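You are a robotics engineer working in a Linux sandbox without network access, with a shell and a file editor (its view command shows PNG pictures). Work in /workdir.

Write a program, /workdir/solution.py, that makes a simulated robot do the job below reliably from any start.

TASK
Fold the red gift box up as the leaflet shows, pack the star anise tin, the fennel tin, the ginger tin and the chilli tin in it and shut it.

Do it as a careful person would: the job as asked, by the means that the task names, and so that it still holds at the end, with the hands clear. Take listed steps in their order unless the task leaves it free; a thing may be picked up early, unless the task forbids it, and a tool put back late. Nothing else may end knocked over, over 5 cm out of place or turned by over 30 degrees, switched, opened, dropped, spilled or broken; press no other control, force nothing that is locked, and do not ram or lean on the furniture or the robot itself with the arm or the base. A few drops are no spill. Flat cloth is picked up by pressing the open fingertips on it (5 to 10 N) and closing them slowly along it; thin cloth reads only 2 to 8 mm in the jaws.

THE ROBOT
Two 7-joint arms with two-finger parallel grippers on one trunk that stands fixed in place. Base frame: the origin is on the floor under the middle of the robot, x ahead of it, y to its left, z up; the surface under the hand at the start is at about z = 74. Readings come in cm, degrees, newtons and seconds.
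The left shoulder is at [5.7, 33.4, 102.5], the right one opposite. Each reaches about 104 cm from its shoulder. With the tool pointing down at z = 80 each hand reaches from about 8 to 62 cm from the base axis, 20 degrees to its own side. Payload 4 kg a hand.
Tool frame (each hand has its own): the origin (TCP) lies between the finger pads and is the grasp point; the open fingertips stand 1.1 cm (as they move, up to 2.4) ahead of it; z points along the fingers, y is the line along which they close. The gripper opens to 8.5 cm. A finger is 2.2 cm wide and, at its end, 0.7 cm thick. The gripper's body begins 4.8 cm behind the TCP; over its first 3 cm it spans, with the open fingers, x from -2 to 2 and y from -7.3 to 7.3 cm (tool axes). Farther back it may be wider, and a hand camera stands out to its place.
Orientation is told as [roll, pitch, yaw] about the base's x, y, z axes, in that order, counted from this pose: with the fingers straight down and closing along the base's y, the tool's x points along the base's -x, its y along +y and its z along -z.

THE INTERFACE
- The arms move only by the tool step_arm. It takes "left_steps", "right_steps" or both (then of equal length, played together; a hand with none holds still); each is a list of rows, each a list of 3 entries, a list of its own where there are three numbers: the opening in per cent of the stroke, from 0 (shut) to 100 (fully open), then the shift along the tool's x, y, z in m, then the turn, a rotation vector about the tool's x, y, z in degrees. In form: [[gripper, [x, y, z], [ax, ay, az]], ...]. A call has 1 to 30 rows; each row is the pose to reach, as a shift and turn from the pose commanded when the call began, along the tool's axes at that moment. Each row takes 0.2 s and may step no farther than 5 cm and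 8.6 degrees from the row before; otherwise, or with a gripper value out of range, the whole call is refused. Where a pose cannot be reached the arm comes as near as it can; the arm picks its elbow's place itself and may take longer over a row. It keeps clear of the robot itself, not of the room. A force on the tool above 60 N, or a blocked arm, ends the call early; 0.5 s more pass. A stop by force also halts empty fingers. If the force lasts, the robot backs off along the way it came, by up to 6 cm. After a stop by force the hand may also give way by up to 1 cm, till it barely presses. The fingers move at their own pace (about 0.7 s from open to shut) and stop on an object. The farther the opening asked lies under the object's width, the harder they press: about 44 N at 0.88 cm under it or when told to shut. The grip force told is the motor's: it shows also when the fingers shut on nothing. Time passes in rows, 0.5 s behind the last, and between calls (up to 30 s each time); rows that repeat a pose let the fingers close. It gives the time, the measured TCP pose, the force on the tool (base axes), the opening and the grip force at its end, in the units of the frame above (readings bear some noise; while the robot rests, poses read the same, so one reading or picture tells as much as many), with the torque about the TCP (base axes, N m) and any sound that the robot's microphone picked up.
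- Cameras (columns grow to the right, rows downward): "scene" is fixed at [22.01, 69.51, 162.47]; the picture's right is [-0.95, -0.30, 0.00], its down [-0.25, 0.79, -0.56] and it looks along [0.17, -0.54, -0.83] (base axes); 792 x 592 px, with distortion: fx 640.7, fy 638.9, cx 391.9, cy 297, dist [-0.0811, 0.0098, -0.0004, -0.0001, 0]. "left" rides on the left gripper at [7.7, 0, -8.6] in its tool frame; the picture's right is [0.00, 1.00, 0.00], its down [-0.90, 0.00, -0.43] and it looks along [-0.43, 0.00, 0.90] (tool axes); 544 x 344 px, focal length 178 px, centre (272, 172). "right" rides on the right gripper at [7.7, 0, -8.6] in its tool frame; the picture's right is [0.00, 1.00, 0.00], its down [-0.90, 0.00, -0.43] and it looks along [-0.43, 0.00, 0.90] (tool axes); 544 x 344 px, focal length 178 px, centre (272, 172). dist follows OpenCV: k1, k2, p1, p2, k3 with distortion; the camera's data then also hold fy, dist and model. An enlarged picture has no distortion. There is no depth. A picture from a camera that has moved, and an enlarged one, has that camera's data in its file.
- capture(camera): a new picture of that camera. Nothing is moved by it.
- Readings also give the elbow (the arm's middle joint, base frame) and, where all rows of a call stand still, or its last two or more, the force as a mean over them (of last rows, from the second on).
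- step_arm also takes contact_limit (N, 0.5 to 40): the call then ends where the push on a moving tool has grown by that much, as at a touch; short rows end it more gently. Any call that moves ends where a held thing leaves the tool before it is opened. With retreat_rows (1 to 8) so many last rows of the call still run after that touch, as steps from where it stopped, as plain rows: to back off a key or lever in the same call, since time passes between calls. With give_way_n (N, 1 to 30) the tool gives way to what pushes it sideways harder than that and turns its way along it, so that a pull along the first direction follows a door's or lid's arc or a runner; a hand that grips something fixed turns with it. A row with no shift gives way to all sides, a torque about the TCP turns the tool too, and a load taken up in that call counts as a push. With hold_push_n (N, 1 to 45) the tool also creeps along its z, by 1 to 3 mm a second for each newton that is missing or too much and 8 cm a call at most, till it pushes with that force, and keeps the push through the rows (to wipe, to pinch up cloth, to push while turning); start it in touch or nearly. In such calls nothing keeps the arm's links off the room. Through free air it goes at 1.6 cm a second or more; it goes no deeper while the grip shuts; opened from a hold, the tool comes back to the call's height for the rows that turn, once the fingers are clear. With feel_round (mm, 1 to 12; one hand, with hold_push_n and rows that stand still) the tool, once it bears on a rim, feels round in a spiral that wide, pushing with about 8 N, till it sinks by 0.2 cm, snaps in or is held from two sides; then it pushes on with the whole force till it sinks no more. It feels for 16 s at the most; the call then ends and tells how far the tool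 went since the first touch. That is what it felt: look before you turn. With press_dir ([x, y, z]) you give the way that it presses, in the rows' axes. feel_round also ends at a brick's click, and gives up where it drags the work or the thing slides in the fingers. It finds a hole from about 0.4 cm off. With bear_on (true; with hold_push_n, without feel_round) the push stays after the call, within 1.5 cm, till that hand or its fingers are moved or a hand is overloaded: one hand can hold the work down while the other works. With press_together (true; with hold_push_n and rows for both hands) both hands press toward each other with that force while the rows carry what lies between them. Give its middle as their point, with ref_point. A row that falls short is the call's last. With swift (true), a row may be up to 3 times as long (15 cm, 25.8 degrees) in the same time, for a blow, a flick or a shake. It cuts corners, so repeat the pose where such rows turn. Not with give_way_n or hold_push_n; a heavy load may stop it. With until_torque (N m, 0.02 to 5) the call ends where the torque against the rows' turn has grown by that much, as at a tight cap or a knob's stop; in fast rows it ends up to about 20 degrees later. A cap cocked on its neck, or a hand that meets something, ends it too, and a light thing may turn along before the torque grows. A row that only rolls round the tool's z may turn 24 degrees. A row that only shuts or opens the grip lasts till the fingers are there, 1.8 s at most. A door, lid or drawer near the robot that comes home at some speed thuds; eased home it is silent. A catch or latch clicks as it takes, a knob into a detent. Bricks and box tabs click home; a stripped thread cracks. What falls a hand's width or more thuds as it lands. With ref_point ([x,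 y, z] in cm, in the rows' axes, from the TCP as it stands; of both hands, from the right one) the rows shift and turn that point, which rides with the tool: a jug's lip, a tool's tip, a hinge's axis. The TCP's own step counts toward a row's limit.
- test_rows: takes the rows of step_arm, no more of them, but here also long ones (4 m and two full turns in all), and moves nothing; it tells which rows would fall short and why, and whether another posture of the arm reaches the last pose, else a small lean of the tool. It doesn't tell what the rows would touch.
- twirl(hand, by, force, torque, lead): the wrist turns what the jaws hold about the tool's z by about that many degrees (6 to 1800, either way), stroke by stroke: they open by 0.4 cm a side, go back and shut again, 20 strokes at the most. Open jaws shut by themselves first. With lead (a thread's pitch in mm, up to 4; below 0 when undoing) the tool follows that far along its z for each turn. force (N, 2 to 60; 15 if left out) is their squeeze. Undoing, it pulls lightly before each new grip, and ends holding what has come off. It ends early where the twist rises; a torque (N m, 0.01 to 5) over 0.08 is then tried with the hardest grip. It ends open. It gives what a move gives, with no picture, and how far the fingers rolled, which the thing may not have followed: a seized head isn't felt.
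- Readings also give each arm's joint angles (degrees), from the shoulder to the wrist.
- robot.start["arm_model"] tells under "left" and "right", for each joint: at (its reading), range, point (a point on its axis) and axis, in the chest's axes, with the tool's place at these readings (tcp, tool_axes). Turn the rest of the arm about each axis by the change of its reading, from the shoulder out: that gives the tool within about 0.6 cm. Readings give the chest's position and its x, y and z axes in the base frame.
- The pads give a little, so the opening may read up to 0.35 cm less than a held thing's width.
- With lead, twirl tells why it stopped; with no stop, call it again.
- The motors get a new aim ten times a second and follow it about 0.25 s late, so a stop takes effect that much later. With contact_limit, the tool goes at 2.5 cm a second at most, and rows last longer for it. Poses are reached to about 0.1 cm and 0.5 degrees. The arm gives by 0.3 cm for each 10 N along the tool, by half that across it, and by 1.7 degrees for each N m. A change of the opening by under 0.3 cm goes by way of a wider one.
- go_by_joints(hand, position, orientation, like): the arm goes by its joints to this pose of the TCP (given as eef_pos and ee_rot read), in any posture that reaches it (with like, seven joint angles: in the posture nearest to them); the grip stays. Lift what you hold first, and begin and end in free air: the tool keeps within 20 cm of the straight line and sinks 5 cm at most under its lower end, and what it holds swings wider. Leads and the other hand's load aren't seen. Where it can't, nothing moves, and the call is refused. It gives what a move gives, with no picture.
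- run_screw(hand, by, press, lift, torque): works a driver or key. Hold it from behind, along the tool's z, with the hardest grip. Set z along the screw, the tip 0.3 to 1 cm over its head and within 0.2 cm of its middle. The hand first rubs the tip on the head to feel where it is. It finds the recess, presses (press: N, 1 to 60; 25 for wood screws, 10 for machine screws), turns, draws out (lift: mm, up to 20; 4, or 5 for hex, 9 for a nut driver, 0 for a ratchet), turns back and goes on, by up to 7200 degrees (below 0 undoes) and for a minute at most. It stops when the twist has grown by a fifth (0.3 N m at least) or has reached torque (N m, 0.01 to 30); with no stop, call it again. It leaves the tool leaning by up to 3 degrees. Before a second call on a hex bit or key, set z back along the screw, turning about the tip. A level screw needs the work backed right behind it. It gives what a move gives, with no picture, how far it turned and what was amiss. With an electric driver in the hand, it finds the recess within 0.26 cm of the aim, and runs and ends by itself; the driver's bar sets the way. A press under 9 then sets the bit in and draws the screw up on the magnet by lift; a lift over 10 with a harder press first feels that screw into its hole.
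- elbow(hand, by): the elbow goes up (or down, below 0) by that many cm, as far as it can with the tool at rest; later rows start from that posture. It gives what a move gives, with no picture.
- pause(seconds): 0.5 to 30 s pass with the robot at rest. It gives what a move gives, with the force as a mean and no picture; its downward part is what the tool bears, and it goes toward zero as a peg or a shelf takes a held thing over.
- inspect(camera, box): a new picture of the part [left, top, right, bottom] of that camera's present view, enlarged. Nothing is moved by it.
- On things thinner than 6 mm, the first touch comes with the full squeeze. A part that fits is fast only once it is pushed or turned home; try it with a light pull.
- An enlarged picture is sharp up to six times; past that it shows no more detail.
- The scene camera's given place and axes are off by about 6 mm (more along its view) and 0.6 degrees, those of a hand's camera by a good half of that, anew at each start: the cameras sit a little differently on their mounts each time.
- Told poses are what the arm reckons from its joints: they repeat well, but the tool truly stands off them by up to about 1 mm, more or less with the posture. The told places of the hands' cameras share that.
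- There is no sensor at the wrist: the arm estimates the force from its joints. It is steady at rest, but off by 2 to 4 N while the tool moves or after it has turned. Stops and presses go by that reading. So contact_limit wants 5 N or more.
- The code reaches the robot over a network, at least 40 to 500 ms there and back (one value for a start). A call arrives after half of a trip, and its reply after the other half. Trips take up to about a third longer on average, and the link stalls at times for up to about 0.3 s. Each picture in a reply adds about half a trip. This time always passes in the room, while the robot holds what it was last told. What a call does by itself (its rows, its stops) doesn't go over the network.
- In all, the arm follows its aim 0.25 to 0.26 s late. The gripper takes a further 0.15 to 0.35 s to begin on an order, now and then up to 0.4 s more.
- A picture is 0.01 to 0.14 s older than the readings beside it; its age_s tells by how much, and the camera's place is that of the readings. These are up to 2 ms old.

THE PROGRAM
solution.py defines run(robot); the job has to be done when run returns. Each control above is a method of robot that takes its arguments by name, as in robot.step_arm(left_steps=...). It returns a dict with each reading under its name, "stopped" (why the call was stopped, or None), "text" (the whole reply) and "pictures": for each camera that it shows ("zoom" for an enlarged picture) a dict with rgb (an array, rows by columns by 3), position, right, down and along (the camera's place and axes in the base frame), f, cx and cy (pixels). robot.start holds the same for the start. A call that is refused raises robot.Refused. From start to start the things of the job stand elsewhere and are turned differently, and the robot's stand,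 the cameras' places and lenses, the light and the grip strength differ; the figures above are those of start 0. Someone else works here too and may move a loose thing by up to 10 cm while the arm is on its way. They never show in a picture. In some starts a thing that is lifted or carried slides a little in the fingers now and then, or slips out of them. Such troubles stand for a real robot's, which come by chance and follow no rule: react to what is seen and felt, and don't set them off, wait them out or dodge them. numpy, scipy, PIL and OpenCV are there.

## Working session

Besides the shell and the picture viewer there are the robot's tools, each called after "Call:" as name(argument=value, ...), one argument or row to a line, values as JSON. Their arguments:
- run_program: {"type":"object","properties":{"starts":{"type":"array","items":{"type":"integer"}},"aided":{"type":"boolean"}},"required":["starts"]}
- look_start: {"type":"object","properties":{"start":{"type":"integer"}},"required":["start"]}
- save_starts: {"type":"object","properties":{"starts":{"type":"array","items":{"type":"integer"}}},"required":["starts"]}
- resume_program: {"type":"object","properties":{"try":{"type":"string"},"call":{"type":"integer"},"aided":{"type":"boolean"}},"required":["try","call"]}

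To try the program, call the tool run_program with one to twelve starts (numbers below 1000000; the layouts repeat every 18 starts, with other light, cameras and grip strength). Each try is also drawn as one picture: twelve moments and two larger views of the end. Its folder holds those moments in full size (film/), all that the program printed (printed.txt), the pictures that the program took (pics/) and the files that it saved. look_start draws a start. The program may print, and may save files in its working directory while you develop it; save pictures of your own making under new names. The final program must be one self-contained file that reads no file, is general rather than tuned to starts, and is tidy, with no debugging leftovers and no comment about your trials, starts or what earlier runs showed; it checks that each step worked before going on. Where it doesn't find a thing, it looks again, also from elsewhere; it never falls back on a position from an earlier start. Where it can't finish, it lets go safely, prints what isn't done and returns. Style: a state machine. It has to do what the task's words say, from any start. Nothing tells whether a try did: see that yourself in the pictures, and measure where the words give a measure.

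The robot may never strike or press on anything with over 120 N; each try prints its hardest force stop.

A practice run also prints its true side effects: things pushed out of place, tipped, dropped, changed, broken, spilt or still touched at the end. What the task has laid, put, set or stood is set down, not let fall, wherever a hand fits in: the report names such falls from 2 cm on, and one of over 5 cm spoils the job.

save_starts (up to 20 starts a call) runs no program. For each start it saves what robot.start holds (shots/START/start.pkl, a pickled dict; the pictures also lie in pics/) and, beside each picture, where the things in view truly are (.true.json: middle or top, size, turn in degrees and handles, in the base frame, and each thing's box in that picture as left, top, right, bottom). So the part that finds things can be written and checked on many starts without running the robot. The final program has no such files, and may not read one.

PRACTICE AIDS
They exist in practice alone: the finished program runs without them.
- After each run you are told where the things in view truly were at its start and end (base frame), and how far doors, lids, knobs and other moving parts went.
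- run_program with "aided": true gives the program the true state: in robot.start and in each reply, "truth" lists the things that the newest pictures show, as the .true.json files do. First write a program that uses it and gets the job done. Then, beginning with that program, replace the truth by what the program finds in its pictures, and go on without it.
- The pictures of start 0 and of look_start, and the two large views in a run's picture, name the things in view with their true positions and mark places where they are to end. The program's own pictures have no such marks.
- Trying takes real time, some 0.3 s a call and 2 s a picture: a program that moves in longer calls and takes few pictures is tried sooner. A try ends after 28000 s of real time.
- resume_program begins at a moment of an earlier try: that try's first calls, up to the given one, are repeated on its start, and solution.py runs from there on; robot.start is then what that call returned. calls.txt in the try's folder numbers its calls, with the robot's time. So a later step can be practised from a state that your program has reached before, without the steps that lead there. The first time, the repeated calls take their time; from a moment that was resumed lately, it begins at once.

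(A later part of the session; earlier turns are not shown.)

View /tmp/a.png

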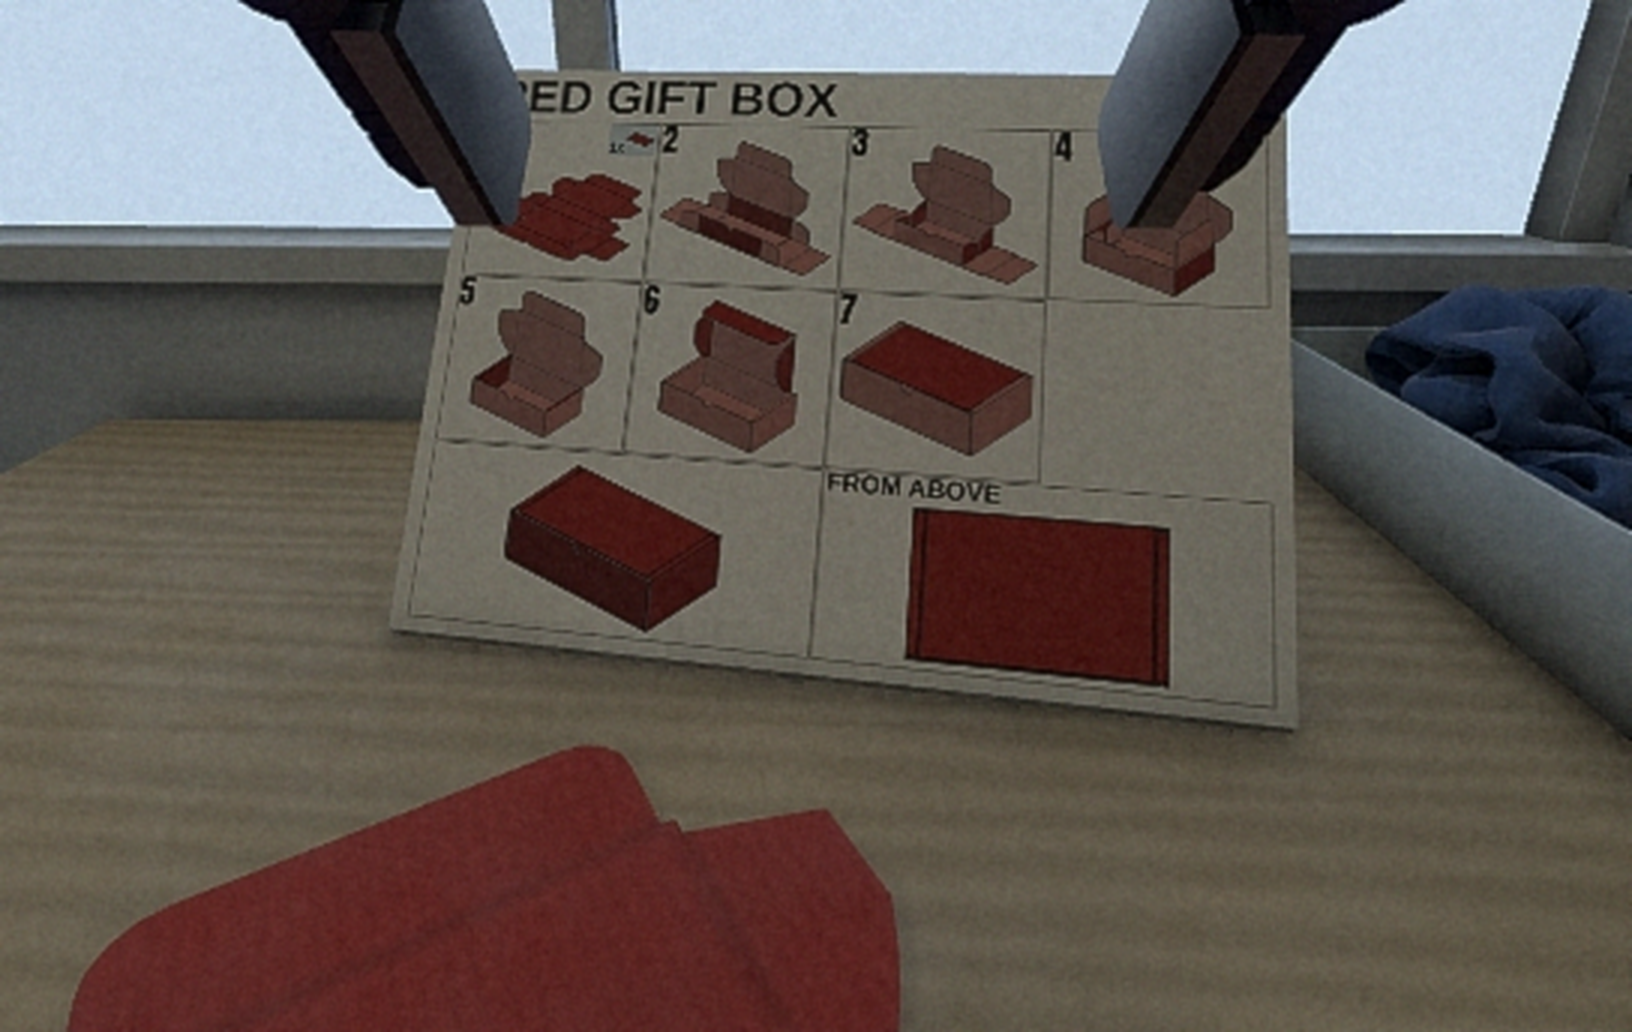

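View /workdir/runs/002_start1/film.png

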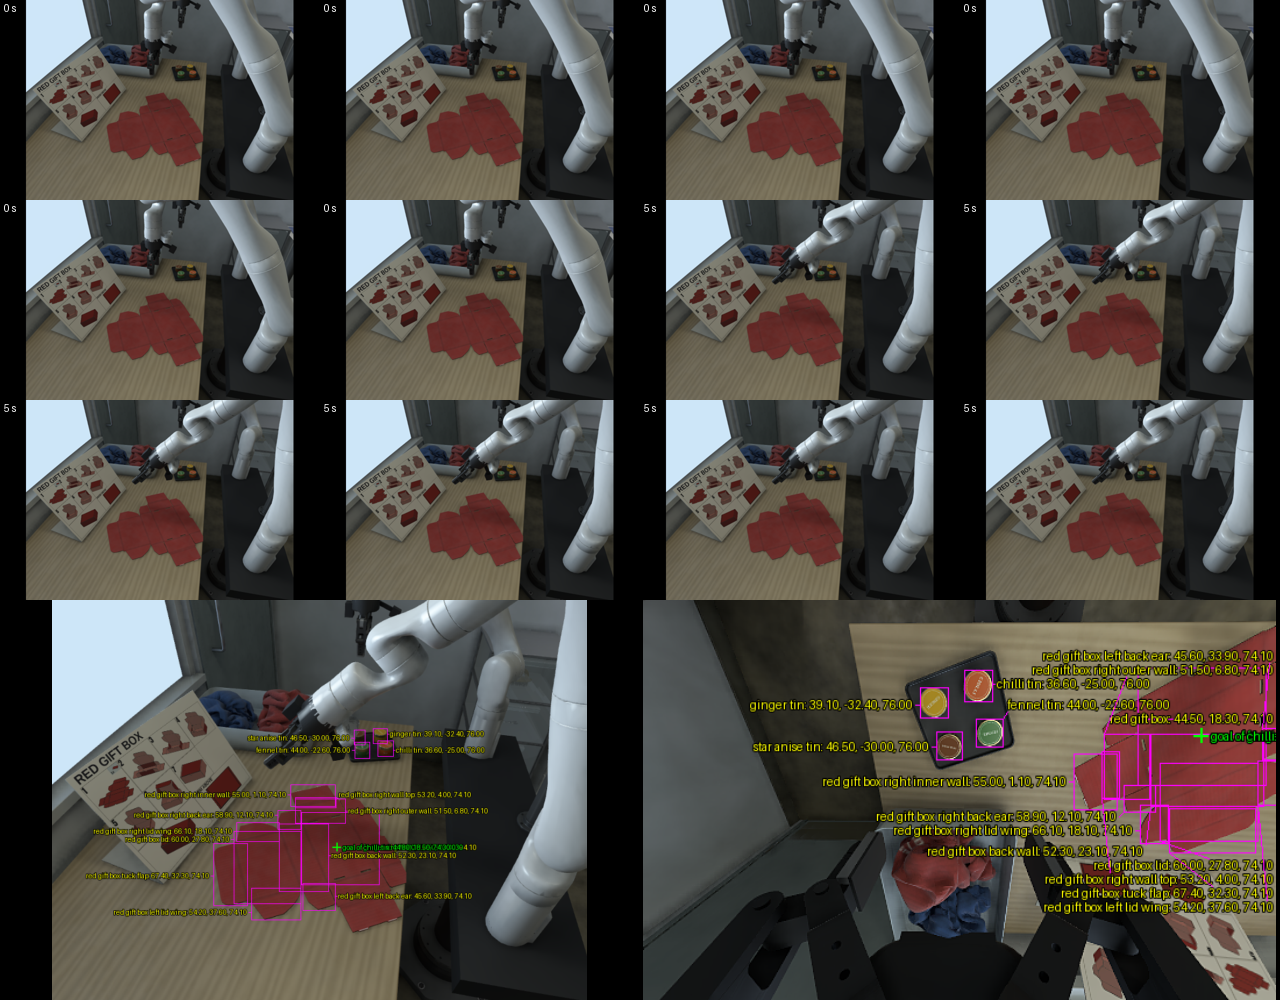

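```bash
cd /workdir; cat > solution.py <<'E'
import numpy as np, pickle
def run(robot):
    r=robot.go_by_joints(hand='left', position=[60,18,102], orientation=[0,-40,0])
    r=robot.inspect(camera='left', box=[170,100,370,226])
    r=robot.inspect(camera='left', box=[250,150,370,226])
    r=robot.inspect(camera='left', box=[170,150,290,226])
    r=robot.go_by_joints(hand='left', position=[50,20,105], orientation=[0,25.5,31])
    r=robot.capture(camera='left')
    for x in (150,270):
        for y in (70,140,210):
            r=robot.inspect(camera='left', box=[x,y,x+136,y+86])
    r=robot.step_arm(left_steps=[[0,[0,0,0],[0,0,0]]],right_steps=[[0,[0,0,0],[0,0,0]]])
    print(r['text'], r['pictures'].keys())
    r=robot.test_rows(left_steps=[[0,[0,0,0.1],[0,0,0]],[0,[-1,0,0.1],[0,0,0]]])
    print(r)
E
```

```text
(no output)
```

Call:
run_program(
  starts=[1],
)

```text
start 1: the program ran to its end; ended at 14 s after 14 calls; force stops 0; side effects: none; picture: runs/003_start1/film.png
truly, at the start (base frame, cm): red gift box middle [44.5, 18.3, 74.1], turned -59.0 degrees; star anise tin middle [46.5, -30.0, 76.0], turned -102.0 degrees; red gift box inside top [44.8, 18.5, 74.3], turned -59.0 degrees; fennel tin middle [44.0, -22.6, 76.0], turned -77.0 degrees; ginger tin middle [39.1, -32.4, 76.0], turned -52.0 degrees; chilli tin middle [36.6, -25.0, 76.0], turned -27.0 degrees; red gift box right outer wall middle [51.5, 6.8, 74.1], turned to 0.0 degrees (shut 90.0, open 0.0); red gift box right wall top middle [53.2, 4.0, 74.1], turned to 0.0 degrees (shut 90.0, open 0.0); red gift box right back ear middle [58.9, 12.1, 74.1], turned to 0.0 degrees (shut 90.0, open 0.0); red gift box right inner wall middle [55.0, 1.1, 74.1], turned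 to 0.0 degrees (shut 90.0, open 0.0); red gift box right front ear middle [43.4, 2.7, 74.1], turned to -0.0 degrees (shut 90.0, open 0.0); red gift box back wall middle [52.3, 23.1, 74.1], turned to -0.0 degrees (shut 90.0, open 0.0); red gift box right lid wing middle [66.1, 18.1, 74.1], turned to 0.0 degrees (shut 90.0, open 0.0); red gift box front wall middle [36.6, 13.5, 74.1], turned to 0.0 degrees (shut 90.0, open 0.0); red gift box lid middle [60.0, 27.8, 74.1], turned to -0.0 degrees (shut 90.0, open 0.0); spice tray middle [41.6, -27.5, 74.6], turned -72.0 degrees
truly, at the end (base frame, cm): red gift box middle [44.5, 18.3, 74.1], turned -59.0 degrees; star anise tin middle [46.5, -30.0, 76.0], turned -102.0 degrees; red gift box inside top [44.8, 18.5, 74.3], turned -59.0 degrees; fennel tin middle [44.0, -22.6, 76.0], turned -77.0 degrees; ginger tin middle [39.1, -32.4, 76.0], turned -52.0 degrees; chilli tin middle [36.6, -25.0, 76.0], turned -27.0 degrees; red gift box back wall middle [52.3, 23.1, 74.1], turned to -0.0 degrees (shut 90.0, open 0.0); red gift box right back ear middle [58.9, 12.1, 74.1], turned to 0.0 degrees (shut 90.0, open 0.0); spice tray middle [41.6, -27.5, 74.6], turned -72.0 degrees; red gift box lid middle [60.0, 27.8, 74.1], turned to -0.0 degrees (shut 90.0, open 0.0); red gift box right outer wall middle [51.5, 6.8, 74.1], turned to 0.0 degrees (shut 90.0, open 0.0); red gift box left back ear middle [45.6, 33.9, 74.1], turned to 0.0 degrees (shut 90.0, open 0.0); red gift box front wall middle [36.6, 13.5, 74.1], turned to 0.0 degrees (shut 90.0, open 0.0); red gift box left outer wall middle [37.5, 29.7, 74.1], turned to 0.0 degrees (shut 90.0, open 0.0); red gift box right lid wing middle [66.1, 18.1, 74.1], turned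 to 0.0 degrees (shut 90.0, open 0.0); red gift box right wall top middle [53.2, 4.0, 74.1], turned to 0.0 degrees (shut 90.0, open 0.0)
truly, parts that move: red gift box right outer wall turns from 90 (shut) to 0 (open) degrees: 0 at the start, 0 to 0 on the way, 0 at the end; red gift box right wall top turns from 90 (shut) to 0 (open) degrees: 0 at the start, 0 to 0 on the way, 0 at the end; red gift box right back ear turns from 90 (shut) to 0 (open) degrees: 0 at the start, 0 to 0 on the way, 0 at the end; red gift box right inner wall turns from 90 (shut) to 0 (open) degrees: 0 at the start, 0 to 0 on the way, 0 at the end; red gift box right front ear turns from 90 (shut) to 0 (open) degrees: -0 at the start, -0 to -0 on the way, -0 at the end; red gift box back wall turns from 90 (shut) to 0 (open) degrees: -0 at the start, -0 to -0 on the way, -0 at the end; red gift box right lid wing turns from 90 (shut) to 0 (open) degrees: 0 at the start, 0 to 0 on the way, 0 at the end; red gift box front wall turns from 90 (shut) to 0 (open) degrees: 0 at the start, 0 to 0 on the way, 0 at the end
time_s: 13.9
left_eef_pos: [50.0, 19.98, 105.03]
left_ee_rot: [0.1, 25.3, 31.0]
left_force: [0.6, -0.7, -2.0]
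left_mean force: [0.65, -0.41, -1.94]
left_ft_torque: [0.06, 0.3, -0.19]
left_grip_width: 0.0
left_grip_force: 13.2
left_joint angles: [-7.3, 38.6, -29.0, 60.3, -1.4, 101.7, 130.2]
left_elbow: [31.71, 36.91, 135.61]
right_eef_pos: [46.57, -28.03, 107.07]
right_ee_rot: [0.0, 0.0, 0.0]
right_force: [0.5, -0.2, 0.5]
right_mean force: [0.52, -0.11, 0.37]
right_ft_torque: [0.14, 0.1, 0.23]
right_grip_width: 0.0
right_grip_force: 19.1
right_joint angles: [-40.0, 32.7, -79.7, 84.7, 32.1, 88.9, 141.5]
right_elbow: [22.29, -48.11, 138.19]
left joints allow a turn about the tool's z of: [80.0, -340.0]
right joints allow a turn about the tool's z of: [350.0, -60.0]
chest position: [0.0, 0.01, 102.48]
chest axes: [[1.0, 0.0, 0.0], [0.0, 1.0, 0.0], [0.0, 0.0, 1.0]] dict_keys([])
{'stopped': None, 'text': 'left hand would fall short: row 2 (row 2: joint 4, 6 at its end (1 is at the shoulder); short by 72.9 cm and 0.0 degrees; no clear posture reaches the last pose from here)', 'left hand would fall short': 'row 2 (row 2: joint 4, 6 at its end (1 is at the shoulder); short by 72.9 cm and 0.0 degrees; no clear posture reaches the last pose from here)', 'pictures': {}}
```

```bash
cd /workdir; ls runs/003_start1/pics; cat > rect.py <<'E'
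import json,numpy as np,cv2,sys
from PIL import Image
def load(p):
    c=json.load(open(p+'.json')); c={k:(np.array(v) if isinstance(v,list) else v) for k,v in c.items()}; c['rgb']=np.array(Image.open(p+'.png').convert('RGB')); return c
def proj(c,P):
    d=P-c['position']; z=d@c['along']; x=d@c['right']/z; y=d@c['down']/z
    if 'dist' in c:
        k1,k2,p1,p2,k3=c['dist']; r2=x*x+y*y; g=1+k1*r2+k2*r2*r2+k3*r2**3
        x,y=x*g+2*p1*x*y+p2*(r2+2*x*x),y*g+p1*(r2+2*y*y)+2*p2*x*y
    return np.stack([c['f']*x+c['cx'],c.get('fy',c['f'])*y+c['cy']],-1)
if __name__=='__main__':
    a=np.radians(-59); ex=np.array([np.cos(a),np.sin(a),0]); ey=np.array([-np.sin(a),np.cos(a),0]); c0=np.array([44.47,18.28,74.2])
    S=32
    U,V=np.meshgrid(np.arange(-25,25,1/S),np.arange(31,-14,-1/S))
    P=c0+U[...,None]*ex+V[...,None]*ey
    out=np.zeros(U.shape+(3,),np.uint8)
    for n in ['006_left']+['%03d_zoom'%i for i in range(7,13)]:
        c=load('runs/003_start1/pics/'+n); q=(proj(c,P)-0.5).astype(np.float32)
        im=cv2.remap(c['rgb'],q[...,0],q[...,1],cv2.INTER_CUBIC)
        m=(q[...,0]>0)&(q[...,0]<543)&(q[...,1]>0)&(q[...,1]<343)
        out[m]=im[m]
    out=np.clip(out*1.6,0,255).astype(np.uint8)
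    Image.fromarray(out).save('/tmp/blank_raw.png')
    for u in range(-24,25,2): cv2.putText(out,str(u),(int((u+25)*S),12),0,0.4,(255,255,255)); 
    for v in range(-12,31,2): cv2.putText(out,str(v),(0,int((31-v)*S)),0,0.4,(255,255,255))
    for u in range(-24,25,2):
        for v in range(-12,31,2): cv2.circle(out,(int((u+25)*S),int((31-v)*S)),1,(0,255,255),-1)
    Image.fromarray(out).save('/tmp/b.png')
E
python3 rect.py; python3 -c "
from PIL import Image
W=Image.new('RGB',(1632,1032+516))
a=Image.open('runs/003_start1/pics/002_zoom.png'); W.paste(a.rotate(180).resize((1632,1032),Image.LANCZOS),(0,0))
a=Image.open('runs/003_start1/pics/003_zoom.png'); W.paste(a.rotate(180).resize((816,516),Image.LANCZOS),(0,1032))
a=Image.open('runs/003_start1/pics/004_zoom.png'); W.paste(a.rotate(180).resize((816,516),Image.LANCZOS),(816,1032))
W.point(lambda v:min(255,v*1.6)).save('/tmp/a.png')"
```

```text
000_left.json
000_left.png
000_right.json
000_right.png
000_scene.json
000_scene.png
002_zoom.json
002_zoom.png
003_zoom.json
003_zoom.png
004_zoom.json
004_zoom.png
007_left.json
007_left.png
008_zoom.json
008_zoom.png
009_zoom.json
009_zoom.png
010_zoom.json
010_zoom.png
011_zoom.json
011_zoom.png
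012_zoom.json
012_zoom.png
013_zoom.json
013_zoom.pngTraceback (most recent call last):
  File "/workdir/rect.py", line 18, in <module>
    c=load('runs/003_start1/pics/'+n); q=(proj(c,P)-0.5).astype(np.float32)
  File "/workdir/rect.py", line 4, in load
    c=json.load(open(p+'.json')); c={k:(np.array(v) if isinstance(v,list) else v) for k,v in c.items()}; c['rgb']=np.array(Image.open(p+'.png').convert('RGB')); return c
                ~~~~^^^^^^^^^^^
FileNotFoundError: [Errno 2] No such file or directory: 'runs/003_start1/pics/006_left.json'
```

View /tmp/a.png

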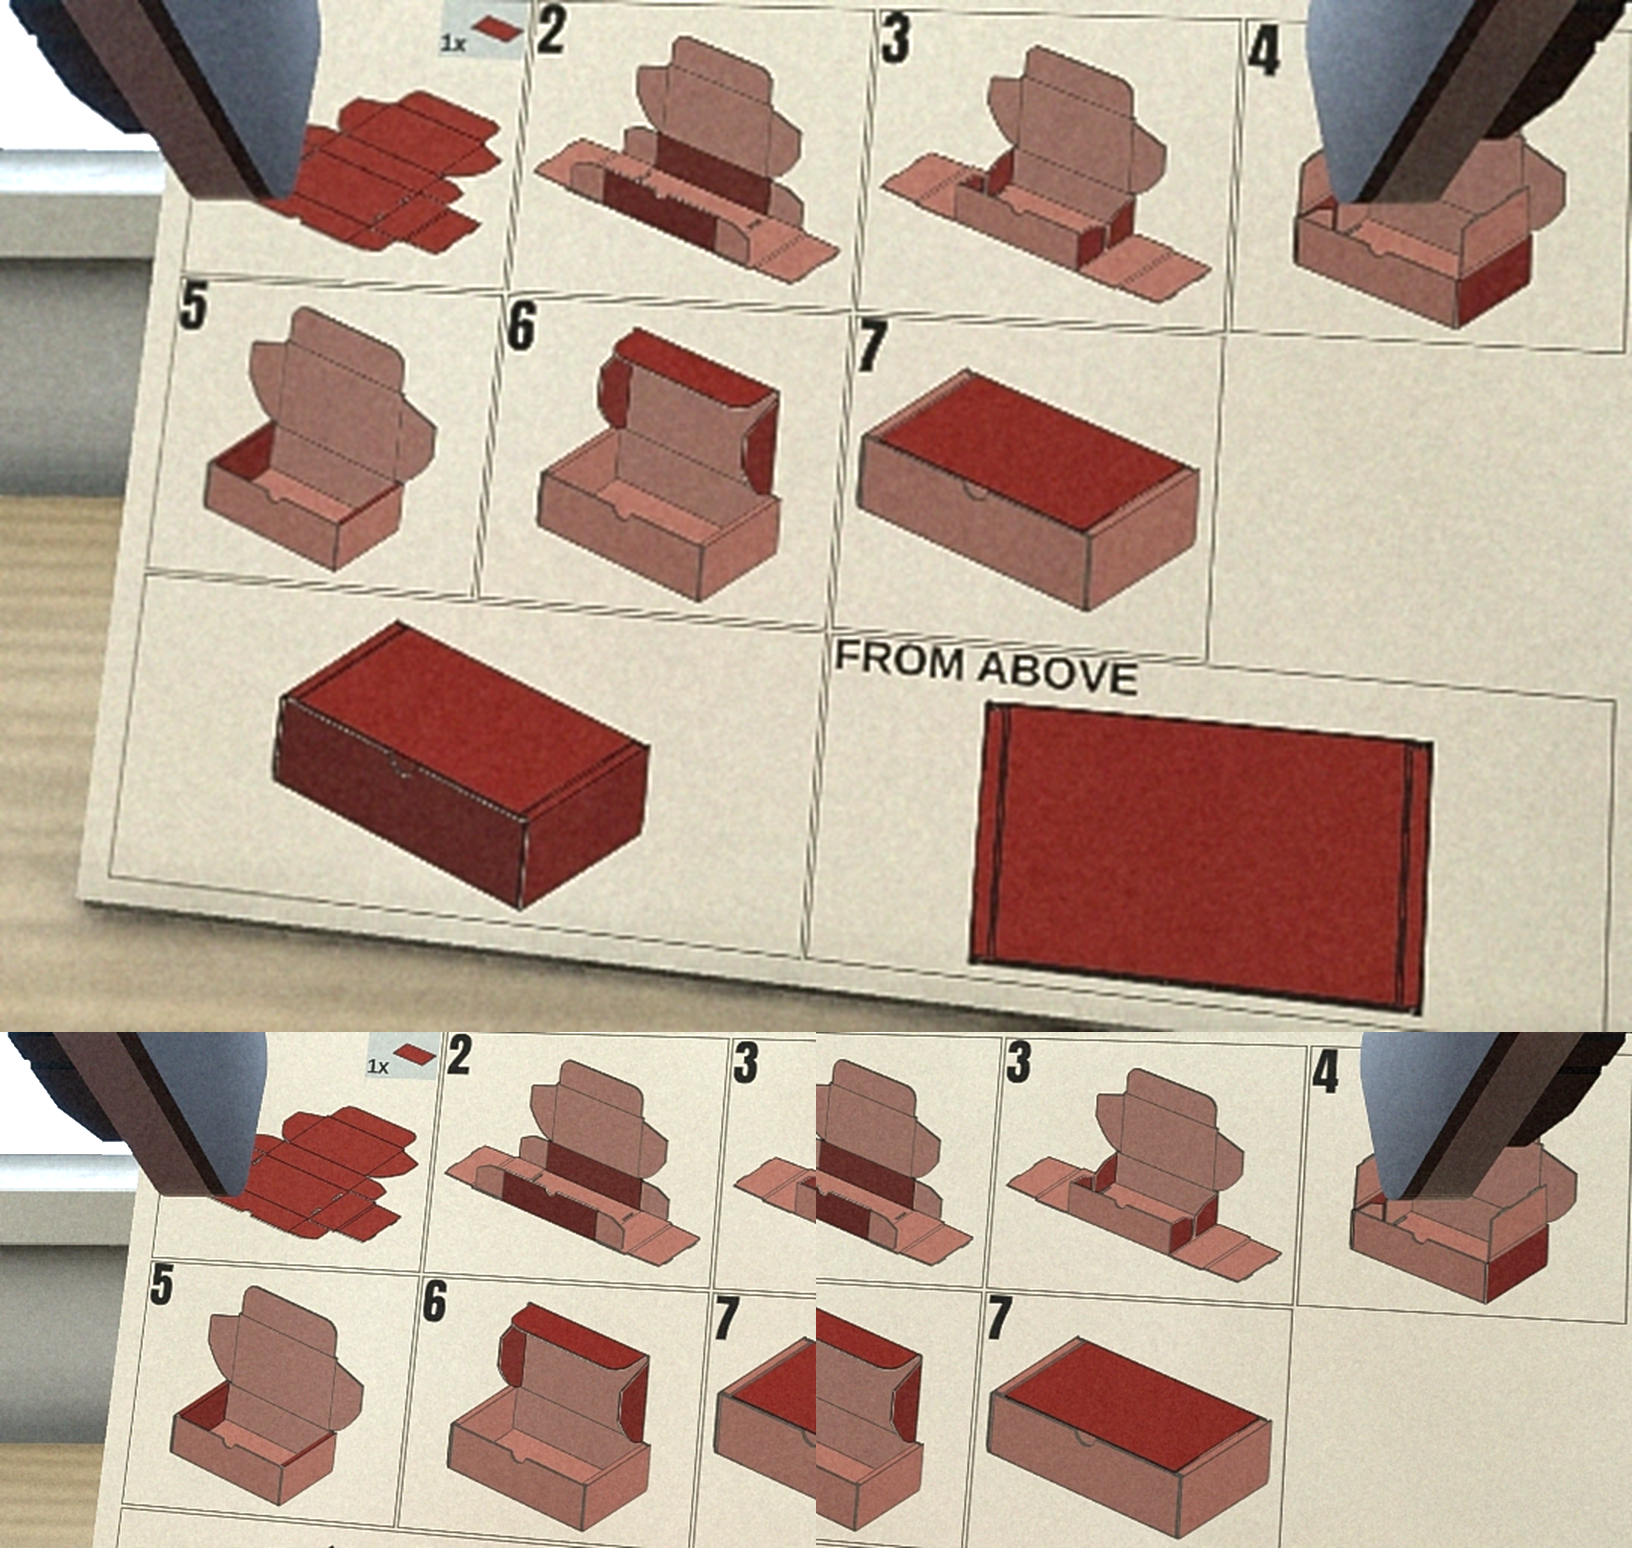

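View /tmp/b.png

```text
The path /tmp/b.png does not exist. Please provide a valid path.
```

```bash
cd /workdir; sed -i "s/006_left/007_left/; s/range(7,13)/range(8,14)/" rect.py; python3 rect.py; pip list 2>/dev/null; python3 -c "import matplotlib"; python3 -c "import mujoco"; python3 -c "import cv2,scipy,numpy; print(cv2.__version__,scipy.__version__,numpy.__version__)"; which gcc g++ cc
```

```text
4.12.0 1.16.1 2.3.5Traceback (most recent call last):
  File "<string>", line 1, in <module>
    import matplotlib
ModuleNotFoundError: No module named 'matplotlib'
which: no gcc in (/usr/local/sbin:/usr/local/bin:/usr/sbin:/usr/bin:/sbin:/bin)
which: no g++ in (/usr/local/sbin:/usr/local/bin:/usr/sbin:/usr/bin:/sbin:/bin)
which: no cc in (/usr/local/sbin:/usr/local/bin:/usr/sbin:/usr/bin:/sbin:/bin)
```

View /tmp/b.png

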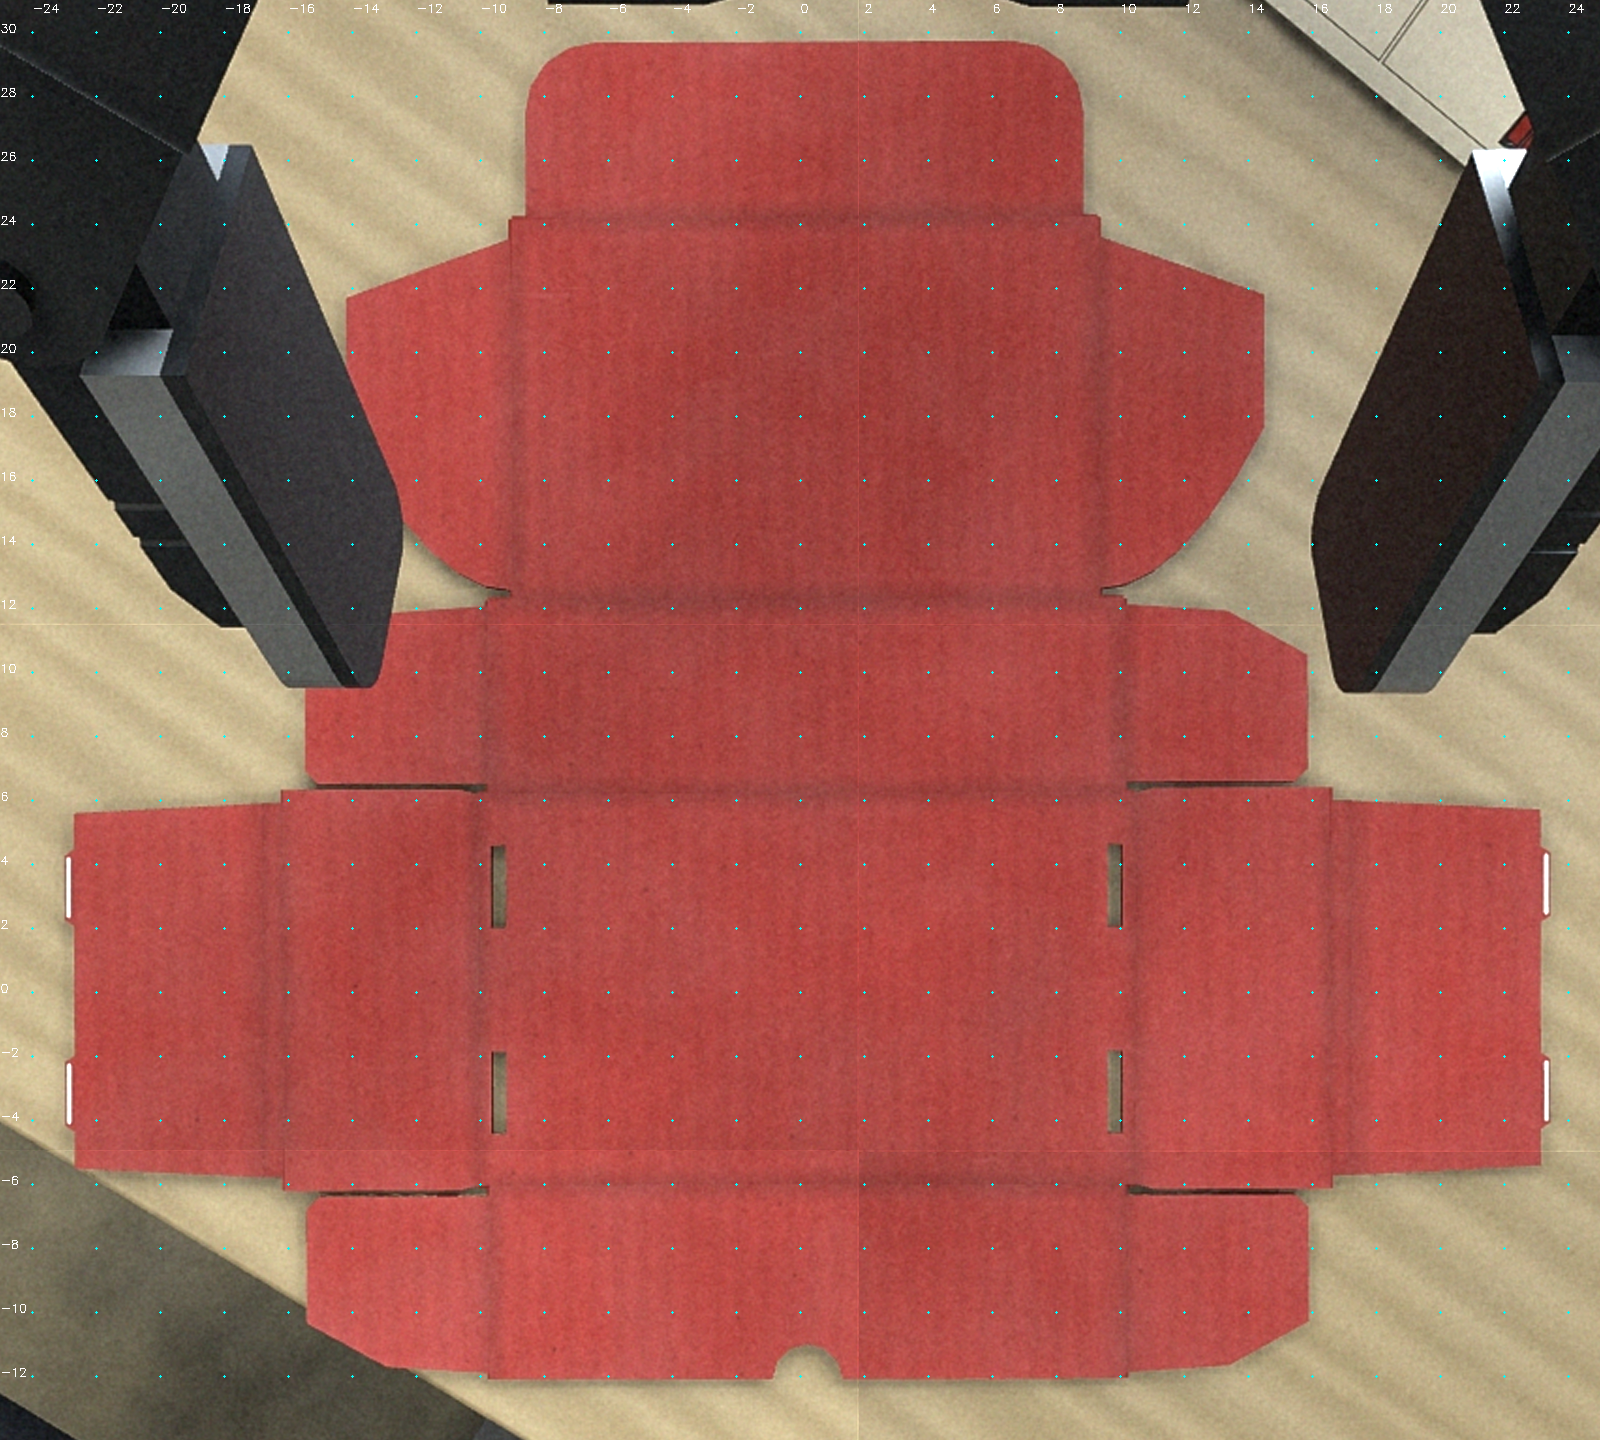

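```bash
cd /workdir; python3 -c "import mujoco; print(mujoco.__version__)"; python3 -c "import numba"
```

```text
3.10.0
Traceback (most recent call last):
  File "<string>", line 1, in <module>
    import numba
ModuleNotFoundError: No module named 'numba'
```

```bash
mkdir -p /workdir/dev; cd /workdir; cat > dev/lib0.py <<'E'
import numpy as np, pickle, cv2
from scipy.spatial.transform import Rotation as Rot, Slerp
R0=np.diag([-1.,1,-1])
def rot(axis,deg): 
    a=np.array(axis,float); return Rot.from_rotvec(a/np.linalg.norm(a)*np.radians(deg)).as_matrix()
def from_rpy(rpy): return Rot.from_euler('xyz',rpy,degrees=True).as_matrix()@R0
def to_rpy(R): return Rot.from_matrix(R@R0).as_euler('xyz',degrees=True)
def unit(v): v=np.array(v,float); return v/np.linalg.norm(v)
def frame(z,x):
    z=unit(z); x=np.array(x,float); x=unit(x-z*(x@z)); return np.stack([x,np.cross(z,x),z],1)
HANDS=('left','right')
class Bot:
    def __init__(s,robot):
        s.r=robot; s.last=robot.start; s.cmd={}; s.grip={}
        for h in HANDS:
            s.sync(h); s.grip[h]=float(np.clip(s.last[h+'_grip_width']/8.5*100,0,100))
            if s.grip[h]<4: s.grip[h]=0
    def meas(s,h): return np.array(s.last[h+'_eef_pos'],float),from_rpy(s.last[h+'_ee_rot'])
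    def sync(s,h): s.cmd[h]=s.meas(h)
    def F(s,h): return np.array(s.last.get(h+'_mean force',s.last[h+'_force']))
    def rows(s,h,poses):
        p0,Rc=s.cmd[h]
        return [[float(g),(Rc.T@(p-p0)/100).tolist(),np.degrees(Rot.from_matrix(Rc.T@R).as_rotvec()).tolist()] for p,R,g in poses]
    def play(s,paths,**kw):
        n=len(next(iter(paths.values())))
        for i in range(0,n,30):
            a={h+'_steps':s.rows(h,P[i:i+30]) for h,P in paths.items()}
            s.last=s.r.step_arm(**a,**kw)
            for h,P in paths.items():
                p,R,g=P[i:i+30][-1]; s.cmd[h]=(p,R); s.grip[h]=g
            if s.last['stopped'] or 'hold_push_n' in kw or 'give_way_n' in kw:
                for h in paths: s.sync(h)
            if s.last['stopped']:
                print('STOP',s.last['stopped']); return False
        return True
    def move(s,step=4.0,turn=8.0,hold=0,**kw):
        W={h:kw.pop(h) for h in HANDS if h in kw}
        W={h:(w if isinstance(w,list) else [w]) for h,w in W.items()}
        cur={h:(*s.cmd[h],s.grip[h]) for h in W}; out={h:[] for h in W}
        for k in range(max(map(len,W.values()))):
            nx={}
            for h,w in W.items():
                t=tuple(w[min(k,len(w)-1)])+(None,None); nx[h]=tuple(cur[h][j] if t[j] is None else (np.array(t[j],float) if j<2 else t[j]) for j in range(3))
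            rv={h:Rot.from_matrix(cur[h][1].T@nx[h][1]).as_rotvec() for h in W}
            n=int(np.ceil(max([1]+[max(np.linalg.norm(nx[h][0]-cur[h][0])/step,np.degrees(np.linalg.norm(rv[h]))/turn)-1e-6 for h in W])))
            for i in range(1,n+1):
                f=i/n
                for h in W: out[h].append((cur[h][0]*(1-f)+nx[h][0]*f,cur[h][1]@Rot.from_rotvec(rv[h]*f).as_matrix(),cur[h][2]*(1-f)+nx[h][2]*f if cur[h][2]!=nx[h][2] else nx[h][2]))
            cur=nx
        for h in W: out[h]+=[out[h][-1]]*hold
        return s.play(out,**kw)
    def joints(s,h,p,R,like=None):
        kw={} if like is None else {'like':list(map(float,like))}
        s.last=s.r.go_by_joints(hand=h,position=list(map(float,p)),orientation=to_rpy(R).tolist(),**kw); s.sync(h)
    def show(s,tag,*hs):
        print(tag,'t',s.last['time_s'],*[f"{h[0]}: p{s.last[h+'_eef_pos']} r{s.last[h+'_ee_rot']} F{np.round(s.F(h),1).tolist()} w{s.last[h+'_grip_width']} e{np.round(s.meas(h)[0]-s.cmd[h][0],2).tolist()}" for h in hs or HANDS],[l for l in s.last['text'].split('\n') if 'sound' in l or 'hear' in l])
    def zoom(s,cam,P,size):
        c=s.campose(cam); q=proj(c,np.array(P,float)); W,H=(792,592) if cam=='scene' else (544,344)
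        w=min(W,max(W/6,size*c['f']/((np.array(P)-c['position'])@c['along']))); hh=w*H/W
        x=np.clip(q[0]-w/2,0,W-w); y=np.clip(q[1]-hh/2,0,H-hh)
        return s.r.inspect(camera=cam,box=[int(x),int(y),int(x+w),int(y+hh)])
    def campose(s,cam):
        if cam=='scene':
            if not hasattr(s,'sc'): s.sc=s.r.start['pictures'].get('scene') or s.r.capture(camera='scene')['pictures']['scene']
            return s.sc
        p,R=s.meas(cam)
        return dict(position=p+R@[7.7,0,-8.6],right=R@[0,1,0],down=R@[-.9026,0,-.4305],along=R@[-.4305,0,.9026],f=178.2,cx=272,cy=172)
def proj(c,P):
    d=P-c['position']; z=d@c['along']; x=d@c['right']/z; y=d@c['down']/z
    if 'dist' in c:
        k1,k2,p1,p2,k3=c['dist']; r2=x*x+y*y; g=1+k1*r2+k2*r2*r2+k3*r2**3
        x,y=x*g+2*p1*x*y+p2*(r2+2*x*x),y*g+p1*(r2+2*y*y)+2*p2*x*y
    return np.stack([c['f']*x+c['cx'],c.get('fy',c['f'])*y+c['cy']],-1)
E
cat > mk.sh <<'E'
#!/bin/bash
cat /workdir/dev/lib0.py - > /workdir/solution.py
E
chmod +x mk.sh; ./mk.sh <<'E'
def run(robot):
    b=Bot(robot)
    b.move(left=([45,25,95],R0,100),right=([45,-20,100],R0,100))
    al=np.array([0,1.,0]); 
    b.joints('right',[45,-12,98],frame([0,.9026,.4305*0-0.2],[0,0,1]))
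    for yaw in (0,90):
        for g in (100,50,0):
            if yaw==0 and g==50: continue
            b.move(left=([45,25,95],from_rpy([0,0,yaw]),g),hold=4); b.show((yaw,g),'left')
            r=b.zoom('right',[45,25,106],48)
            r=b.zoom('right',[45,25,98],22)
    b.joints('right',[45,-28,105],R0)
    b.move(left=([30,50,85],R0,0))
    for g in (0,50,100):
        b.move(left=([30,50,78],R0,g),hold=4)
        b.move(left=([30,50,74],R0,g),step=0.15,contact_limit=5); b.show(g,'left'); 
    print(b.last['text'])
    b.move(left=([30,50,80],R0,0))
E
```

```text
(no output)
```

Call:
run_program(
  starts=[1],
)

```text
start 1: the program ran to its end; ended at 48 s after 26 calls; force stops 0; side effects: none; picture: runs/004_start1/film.png
truly, at the start (base frame, cm): red gift box middle [44.5, 18.3, 74.1], turned -59.0 degrees; star anise tin middle [46.5, -30.0, 76.0], turned -102.0 degrees; red gift box inside top [44.8, 18.5, 74.3], turned -59.0 degrees; fennel tin middle [44.0, -22.6, 76.0], turned -77.0 degrees; ginger tin middle [39.1, -32.4, 76.0], turned -52.0 degrees; chilli tin middle [36.6, -25.0, 76.0], turned -27.0 degrees; red gift box right outer wall middle [51.5, 6.8, 74.1], turned to 0.0 degrees (shut 90.0, open 0.0); red gift box right wall top middle [53.2, 4.0, 74.1], turned to 0.0 degrees (shut 90.0, open 0.0); red gift box right back ear middle [58.9, 12.1, 74.1], turned to 0.0 degrees (shut 90.0, open 0.0); red gift box right inner wall middle [55.0, 1.1, 74.1], turned to 0.0 degrees (shut 90.0, open 0.0); red gift box right front ear middle [43.4, 2.7, 74.1], turned to -0.0 degrees (shut 90.0, open 0.0); red gift box back wall middle [52.3, 23.1, 74.1], turned to -0.0 degrees (shut 90.0, open 0.0); red gift box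 right lid wing middle [66.1, 18.1, 74.1], turned to 0.0 degrees (shut 90.0, open 0.0); red gift box front wall middle [36.6, 13.5, 74.1], turned to 0.0 degrees (shut 90.0, open 0.0); red gift box lid middle [60.0, 27.8, 74.1], turned to -0.0 degrees (shut 90.0, open 0.0); spice tray middle [41.6, -27.5, 74.6], turned -72.0 degrees
truly, at the end (base frame, cm): red gift box middle [44.5, 18.3, 74.1], turned -59.0 degrees; star anise tin middle [46.5, -30.0, 76.0], turned -102.0 degrees; red gift box inside top [44.8, 18.5, 74.3], turned -59.0 degrees; fennel tin middle [44.0, -22.6, 76.0], turned -77.0 degrees; ginger tin middle [39.1, -32.4, 76.0], turned -52.0 degrees; chilli tin middle [36.6, -25.0, 76.0], turned -27.0 degrees; red gift box left inner wall middle [34.0, 35.4, 74.1], turned to 0.0 degrees (shut 90.0, open 0.0); red gift box left wall top middle [35.7, 32.6, 74.1], turned to 0.0 degrees (shut 90.0, open 0.0); red gift box left outer wall middle [37.5, 29.7, 74.1], turned to 0.0 degrees (shut 90.0, open 0.0); red gift box left back ear middle [45.6, 33.9, 74.1], turned to 0.0 degrees (shut 90.0, open 0.0); red gift box left front ear middle [30.1, 24.4, 74.1], turned to -0.0 degrees (shut 90.0, open 0.0); red gift box left lid wing middle [54.2, 37.6, 74.1], turned to 0.0 degrees (shut 90.0, open 0.0); spice tray middle [41.6, -27.5, 74.6], turned -72.0 degrees; red gift box back wall middle [52.3, 23.1, 74.1], turned to -0.0 degrees (shut 90.0, open 0.0); red gift box front wall middle [36.6, 13.5, 74.1], turned to 0.0 degrees (shut 90.0, open 0.0); red gift box lid middle [60.0, 27.8, 74.1], turned to -0.0 degrees (shut 90.0, open 0.0)
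truly, parts that move: red gift box right outer wall turns from 90 (shut) to 0 (open) degrees: 0 at the start, 0 to 0 on the way, 0 at the end; red gift box right wall top turns from 90 (shut) to 0 (open) degrees: 0 at the start, 0 to 0 on the way, 0 at the end; red gift box right back ear turns from 90 (shut) to 0 (open) degrees: 0 at the start, 0 to 0 on the way, 0 at the end; red gift box right inner wall turns from 90 (shut) to 0 (open) degrees: 0 at the start, 0 to 0 on the way, 0 at the end; red gift box right front ear turns from 90 (shut) to 0 (open) degrees: -0 at the start, -0 to -0 on the way, -0 at the end; red gift box back wall turns from 90 (shut) to 0 (open) degrees: -0 at the start, -0 to -0 on the way, -0 at the end; red gift box right lid wing turns from 90 (shut) to 0 (open) degrees: 0 at the start, 0 to 0 on the way, 0 at the end; red gift box front wall turns from 90 (shut) to 0 (open) degrees: 0 at the start, 0 to 0 on the way, 0 at the end
(0, 100) t 6.6 l: p[45.04, 24.97, 95.02] r[0.0, 0.0, 0.0] F[1.3, 0.2, -0.7] w8.52 e[0.04, -0.03, 0.02] []
(0, 0) t 10.1 l: p[45.04, 24.97, 95.02] r[0.0, 0.0, 0.0] F[1.2, 0.0, -0.4] w0.0 e[0.04, -0.03, 0.02] []
(90, 100) t 14.8 l: p[45.0, 24.93, 95.02] r[0.2, 0.0, 90.0] F[0.2, -1.8, 0.9] w8.52 e[0.0, -0.07, 0.02] []
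(90, 50) t 17.9 l: p[44.99, 24.92, 95.01] r[0.2, 0.0, 90.0] F[0.2, -0.4, 1.5] w4.2 e[-0.01, -0.08, 0.01] []
(90, 0) t 21.0 l: p[45.0, 24.92, 95.01] r[0.2, 0.0, 90.0] F[-0.3, 0.2, 1.4] w0.0 e[0.0, -0.08, 0.01] []
STOP stopped in row 14 (left hand): the force on the tool changed by as much as was asked; the commanded pose now lies on the row's line, as far along as the tool got
0 t 34.1 l: p[29.95, 49.94, 76.39] r[0.1, 0.2, -0.1] F[1.3, 0.3, 2.5] w0.0 e[0.0, 0.0, 0.0] []
STOP stopped in row 14 (left hand): the force on the tool changed by as much as was asked; the commanded pose now lies on the row's line, as far along as the tool got
50 t 39.5 l: p[30.06, 50.03, 76.2] r[0.0, 0.1, 0.1] F[0.9, -2.5, 0.8] w4.24 e[0.0, 0.0, 0.0] []
STOP stopped in row 23 (left hand): the force on the tool changed by as much as was asked; the commanded pose now lies on the row's line, as far along as the tool got
100 t 46.5 l: p[30.0, 50.03, 75.08] r[0.0, -0.1, 0.1] F[0.8, 0.4, -0.5] w8.52 e[0.0, 0.0, 0.0] []
time_s: 46.5
left_eef_pos: [30.0, 50.03, 75.08]
left_ee_rot: [0.0, -0.1, 0.1]
left_force: [0.8, 0.4, -0.5]
left_ft_torque: [-0.04, 0.17, 0.03]
left_grip_width: 8.52
left_grip_force: 0.0
left_joint angles: [-60.6, 40.8, -34.3, 134.4, 66.1, 23.6, 149.1]
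left_elbow: [18.81, 56.99, 134.6]
right_eef_pos: [45.01, -28.01, 105.0]
right_ee_rot: [-0.1, 0.0, -0.2]
right_force: [0.7, 0.1, -0.8]
right_ft_torque: [0.01, 0.13, 0.12]
right_grip_width: 8.52
right_grip_force: 0.0
right_joint angles: [-41.0, 27.8, -73.8, 90.5, 26.9, 82.1, 145.0]
right_elbow: [19.7, -46.3, 140.01]
left joints allow a turn about the tool's z of: [40.0, -360.0]
chest position: [0.0, 0.01, 102.48]
chest axes: [[1.0, 0.0, 0.0], [0.0, 1.0, 0.0], [0.0, 0.0, 1.0]]
stopped in row 23 (left hand): the force on the tool changed by as much as was asked; the commanded pose now lies on the row's line, as far along as the tool got
```

```bash
cd /workdir; cat > /tmp/g.py <<'E'
import sys; sys.path.insert(0,'/workdir')
from rect import *
import glob
fs=sorted(glob.glob('runs/004_start1/pics/*zoom.png')); print(fs)
tiles=[]
S=14
for i in range(0,10,2):
    U,V=np.meshgrid(np.arange(-14,14,1/S),np.arange(34,-4,-1/S))
    P=np.stack([45+U,25+0*U,95+V],-1)
    out=np.zeros(U.shape+(3,),np.uint8)
    for n in fs[i:i+2]:
        c=load(n[:-4]); q=(proj(c,P)-0.5).astype(np.float32)
        im=cv2.remap(c['rgb'],q[...,0],q[...,1],cv2.INTER_CUBIC)
        m=(q[...,0]>0)&(q[...,0]<543)&(q[...,1]>0)&(q[...,1]<343)
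        out[m]=im[m]
    out=(255*(out/255)**0.55).astype(np.uint8)
    for u in range(-12,13,4): cv2.putText(out,str(u),(int((u+14)*S),12),0,0.4,(255,0,0)); 
    for v in range(-2,33,2): cv2.putText(out,str(v),(0,int((34-v)*S)),0,0.4,(255,0,0))
    for u in range(-12,13,2):
        for v in range(-2,33,2): cv2.circle(out,(int((u+14)*S),int((34-v)*S)),1,(0,255,255),-1)
    tiles.append(out)
Image.fromarray(np.hstack(tiles[1:])).save('/tmp/a.png')
E
python3 /tmp/g.py
```

```text
['runs/004_start1/pics/005_zoom.png', 'runs/004_start1/pics/006_zoom.png', 'runs/004_start1/pics/008_zoom.png', 'runs/004_start1/pics/009_zoom.png', 'runs/004_start1/pics/012_zoom.png', 'runs/004_start1/pics/013_zoom.png', 'runs/004_start1/pics/015_zoom.png', 'runs/004_start1/pics/016_zoom.png', 'runs/004_start1/pics/019_zoom.png', 'runs/004_start1/pics/020_zoom.png']
```

View /tmp/a.png

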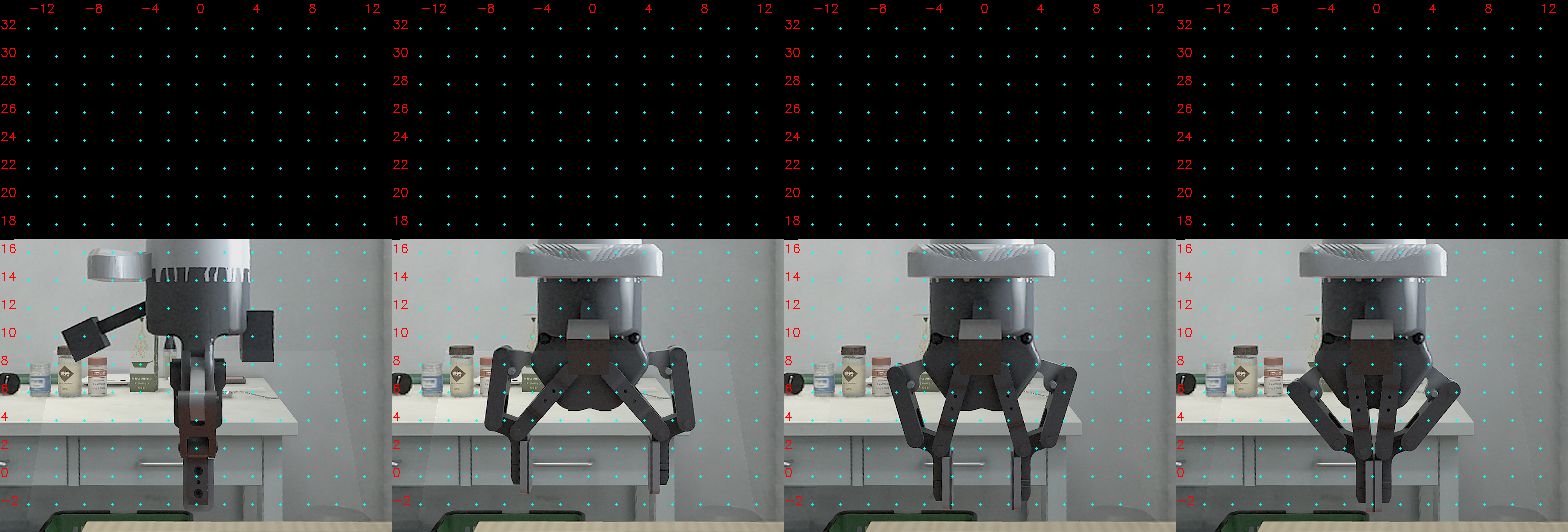

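```bash
cd /workdir; sed -i 's/S=14/S=36/; s/np.arange(-14,14,1\/S),np.arange(34,-4,-1\/S)/np.arange(-2,8,1\/S),np.arange(10,-4,-1\/S)/; s/(u+14)/(u+2)/g; s/(34-v)/(10-v)/g; s/range(-12,13,4)/range(-2,9)/; s/range(-12,13,2)/range(-2,9)/; s/range(-2,33,2)/range(-3,10)/' /tmp/g.py; python3 /tmp/g.py >/dev/null
```

```text
(no output)
```

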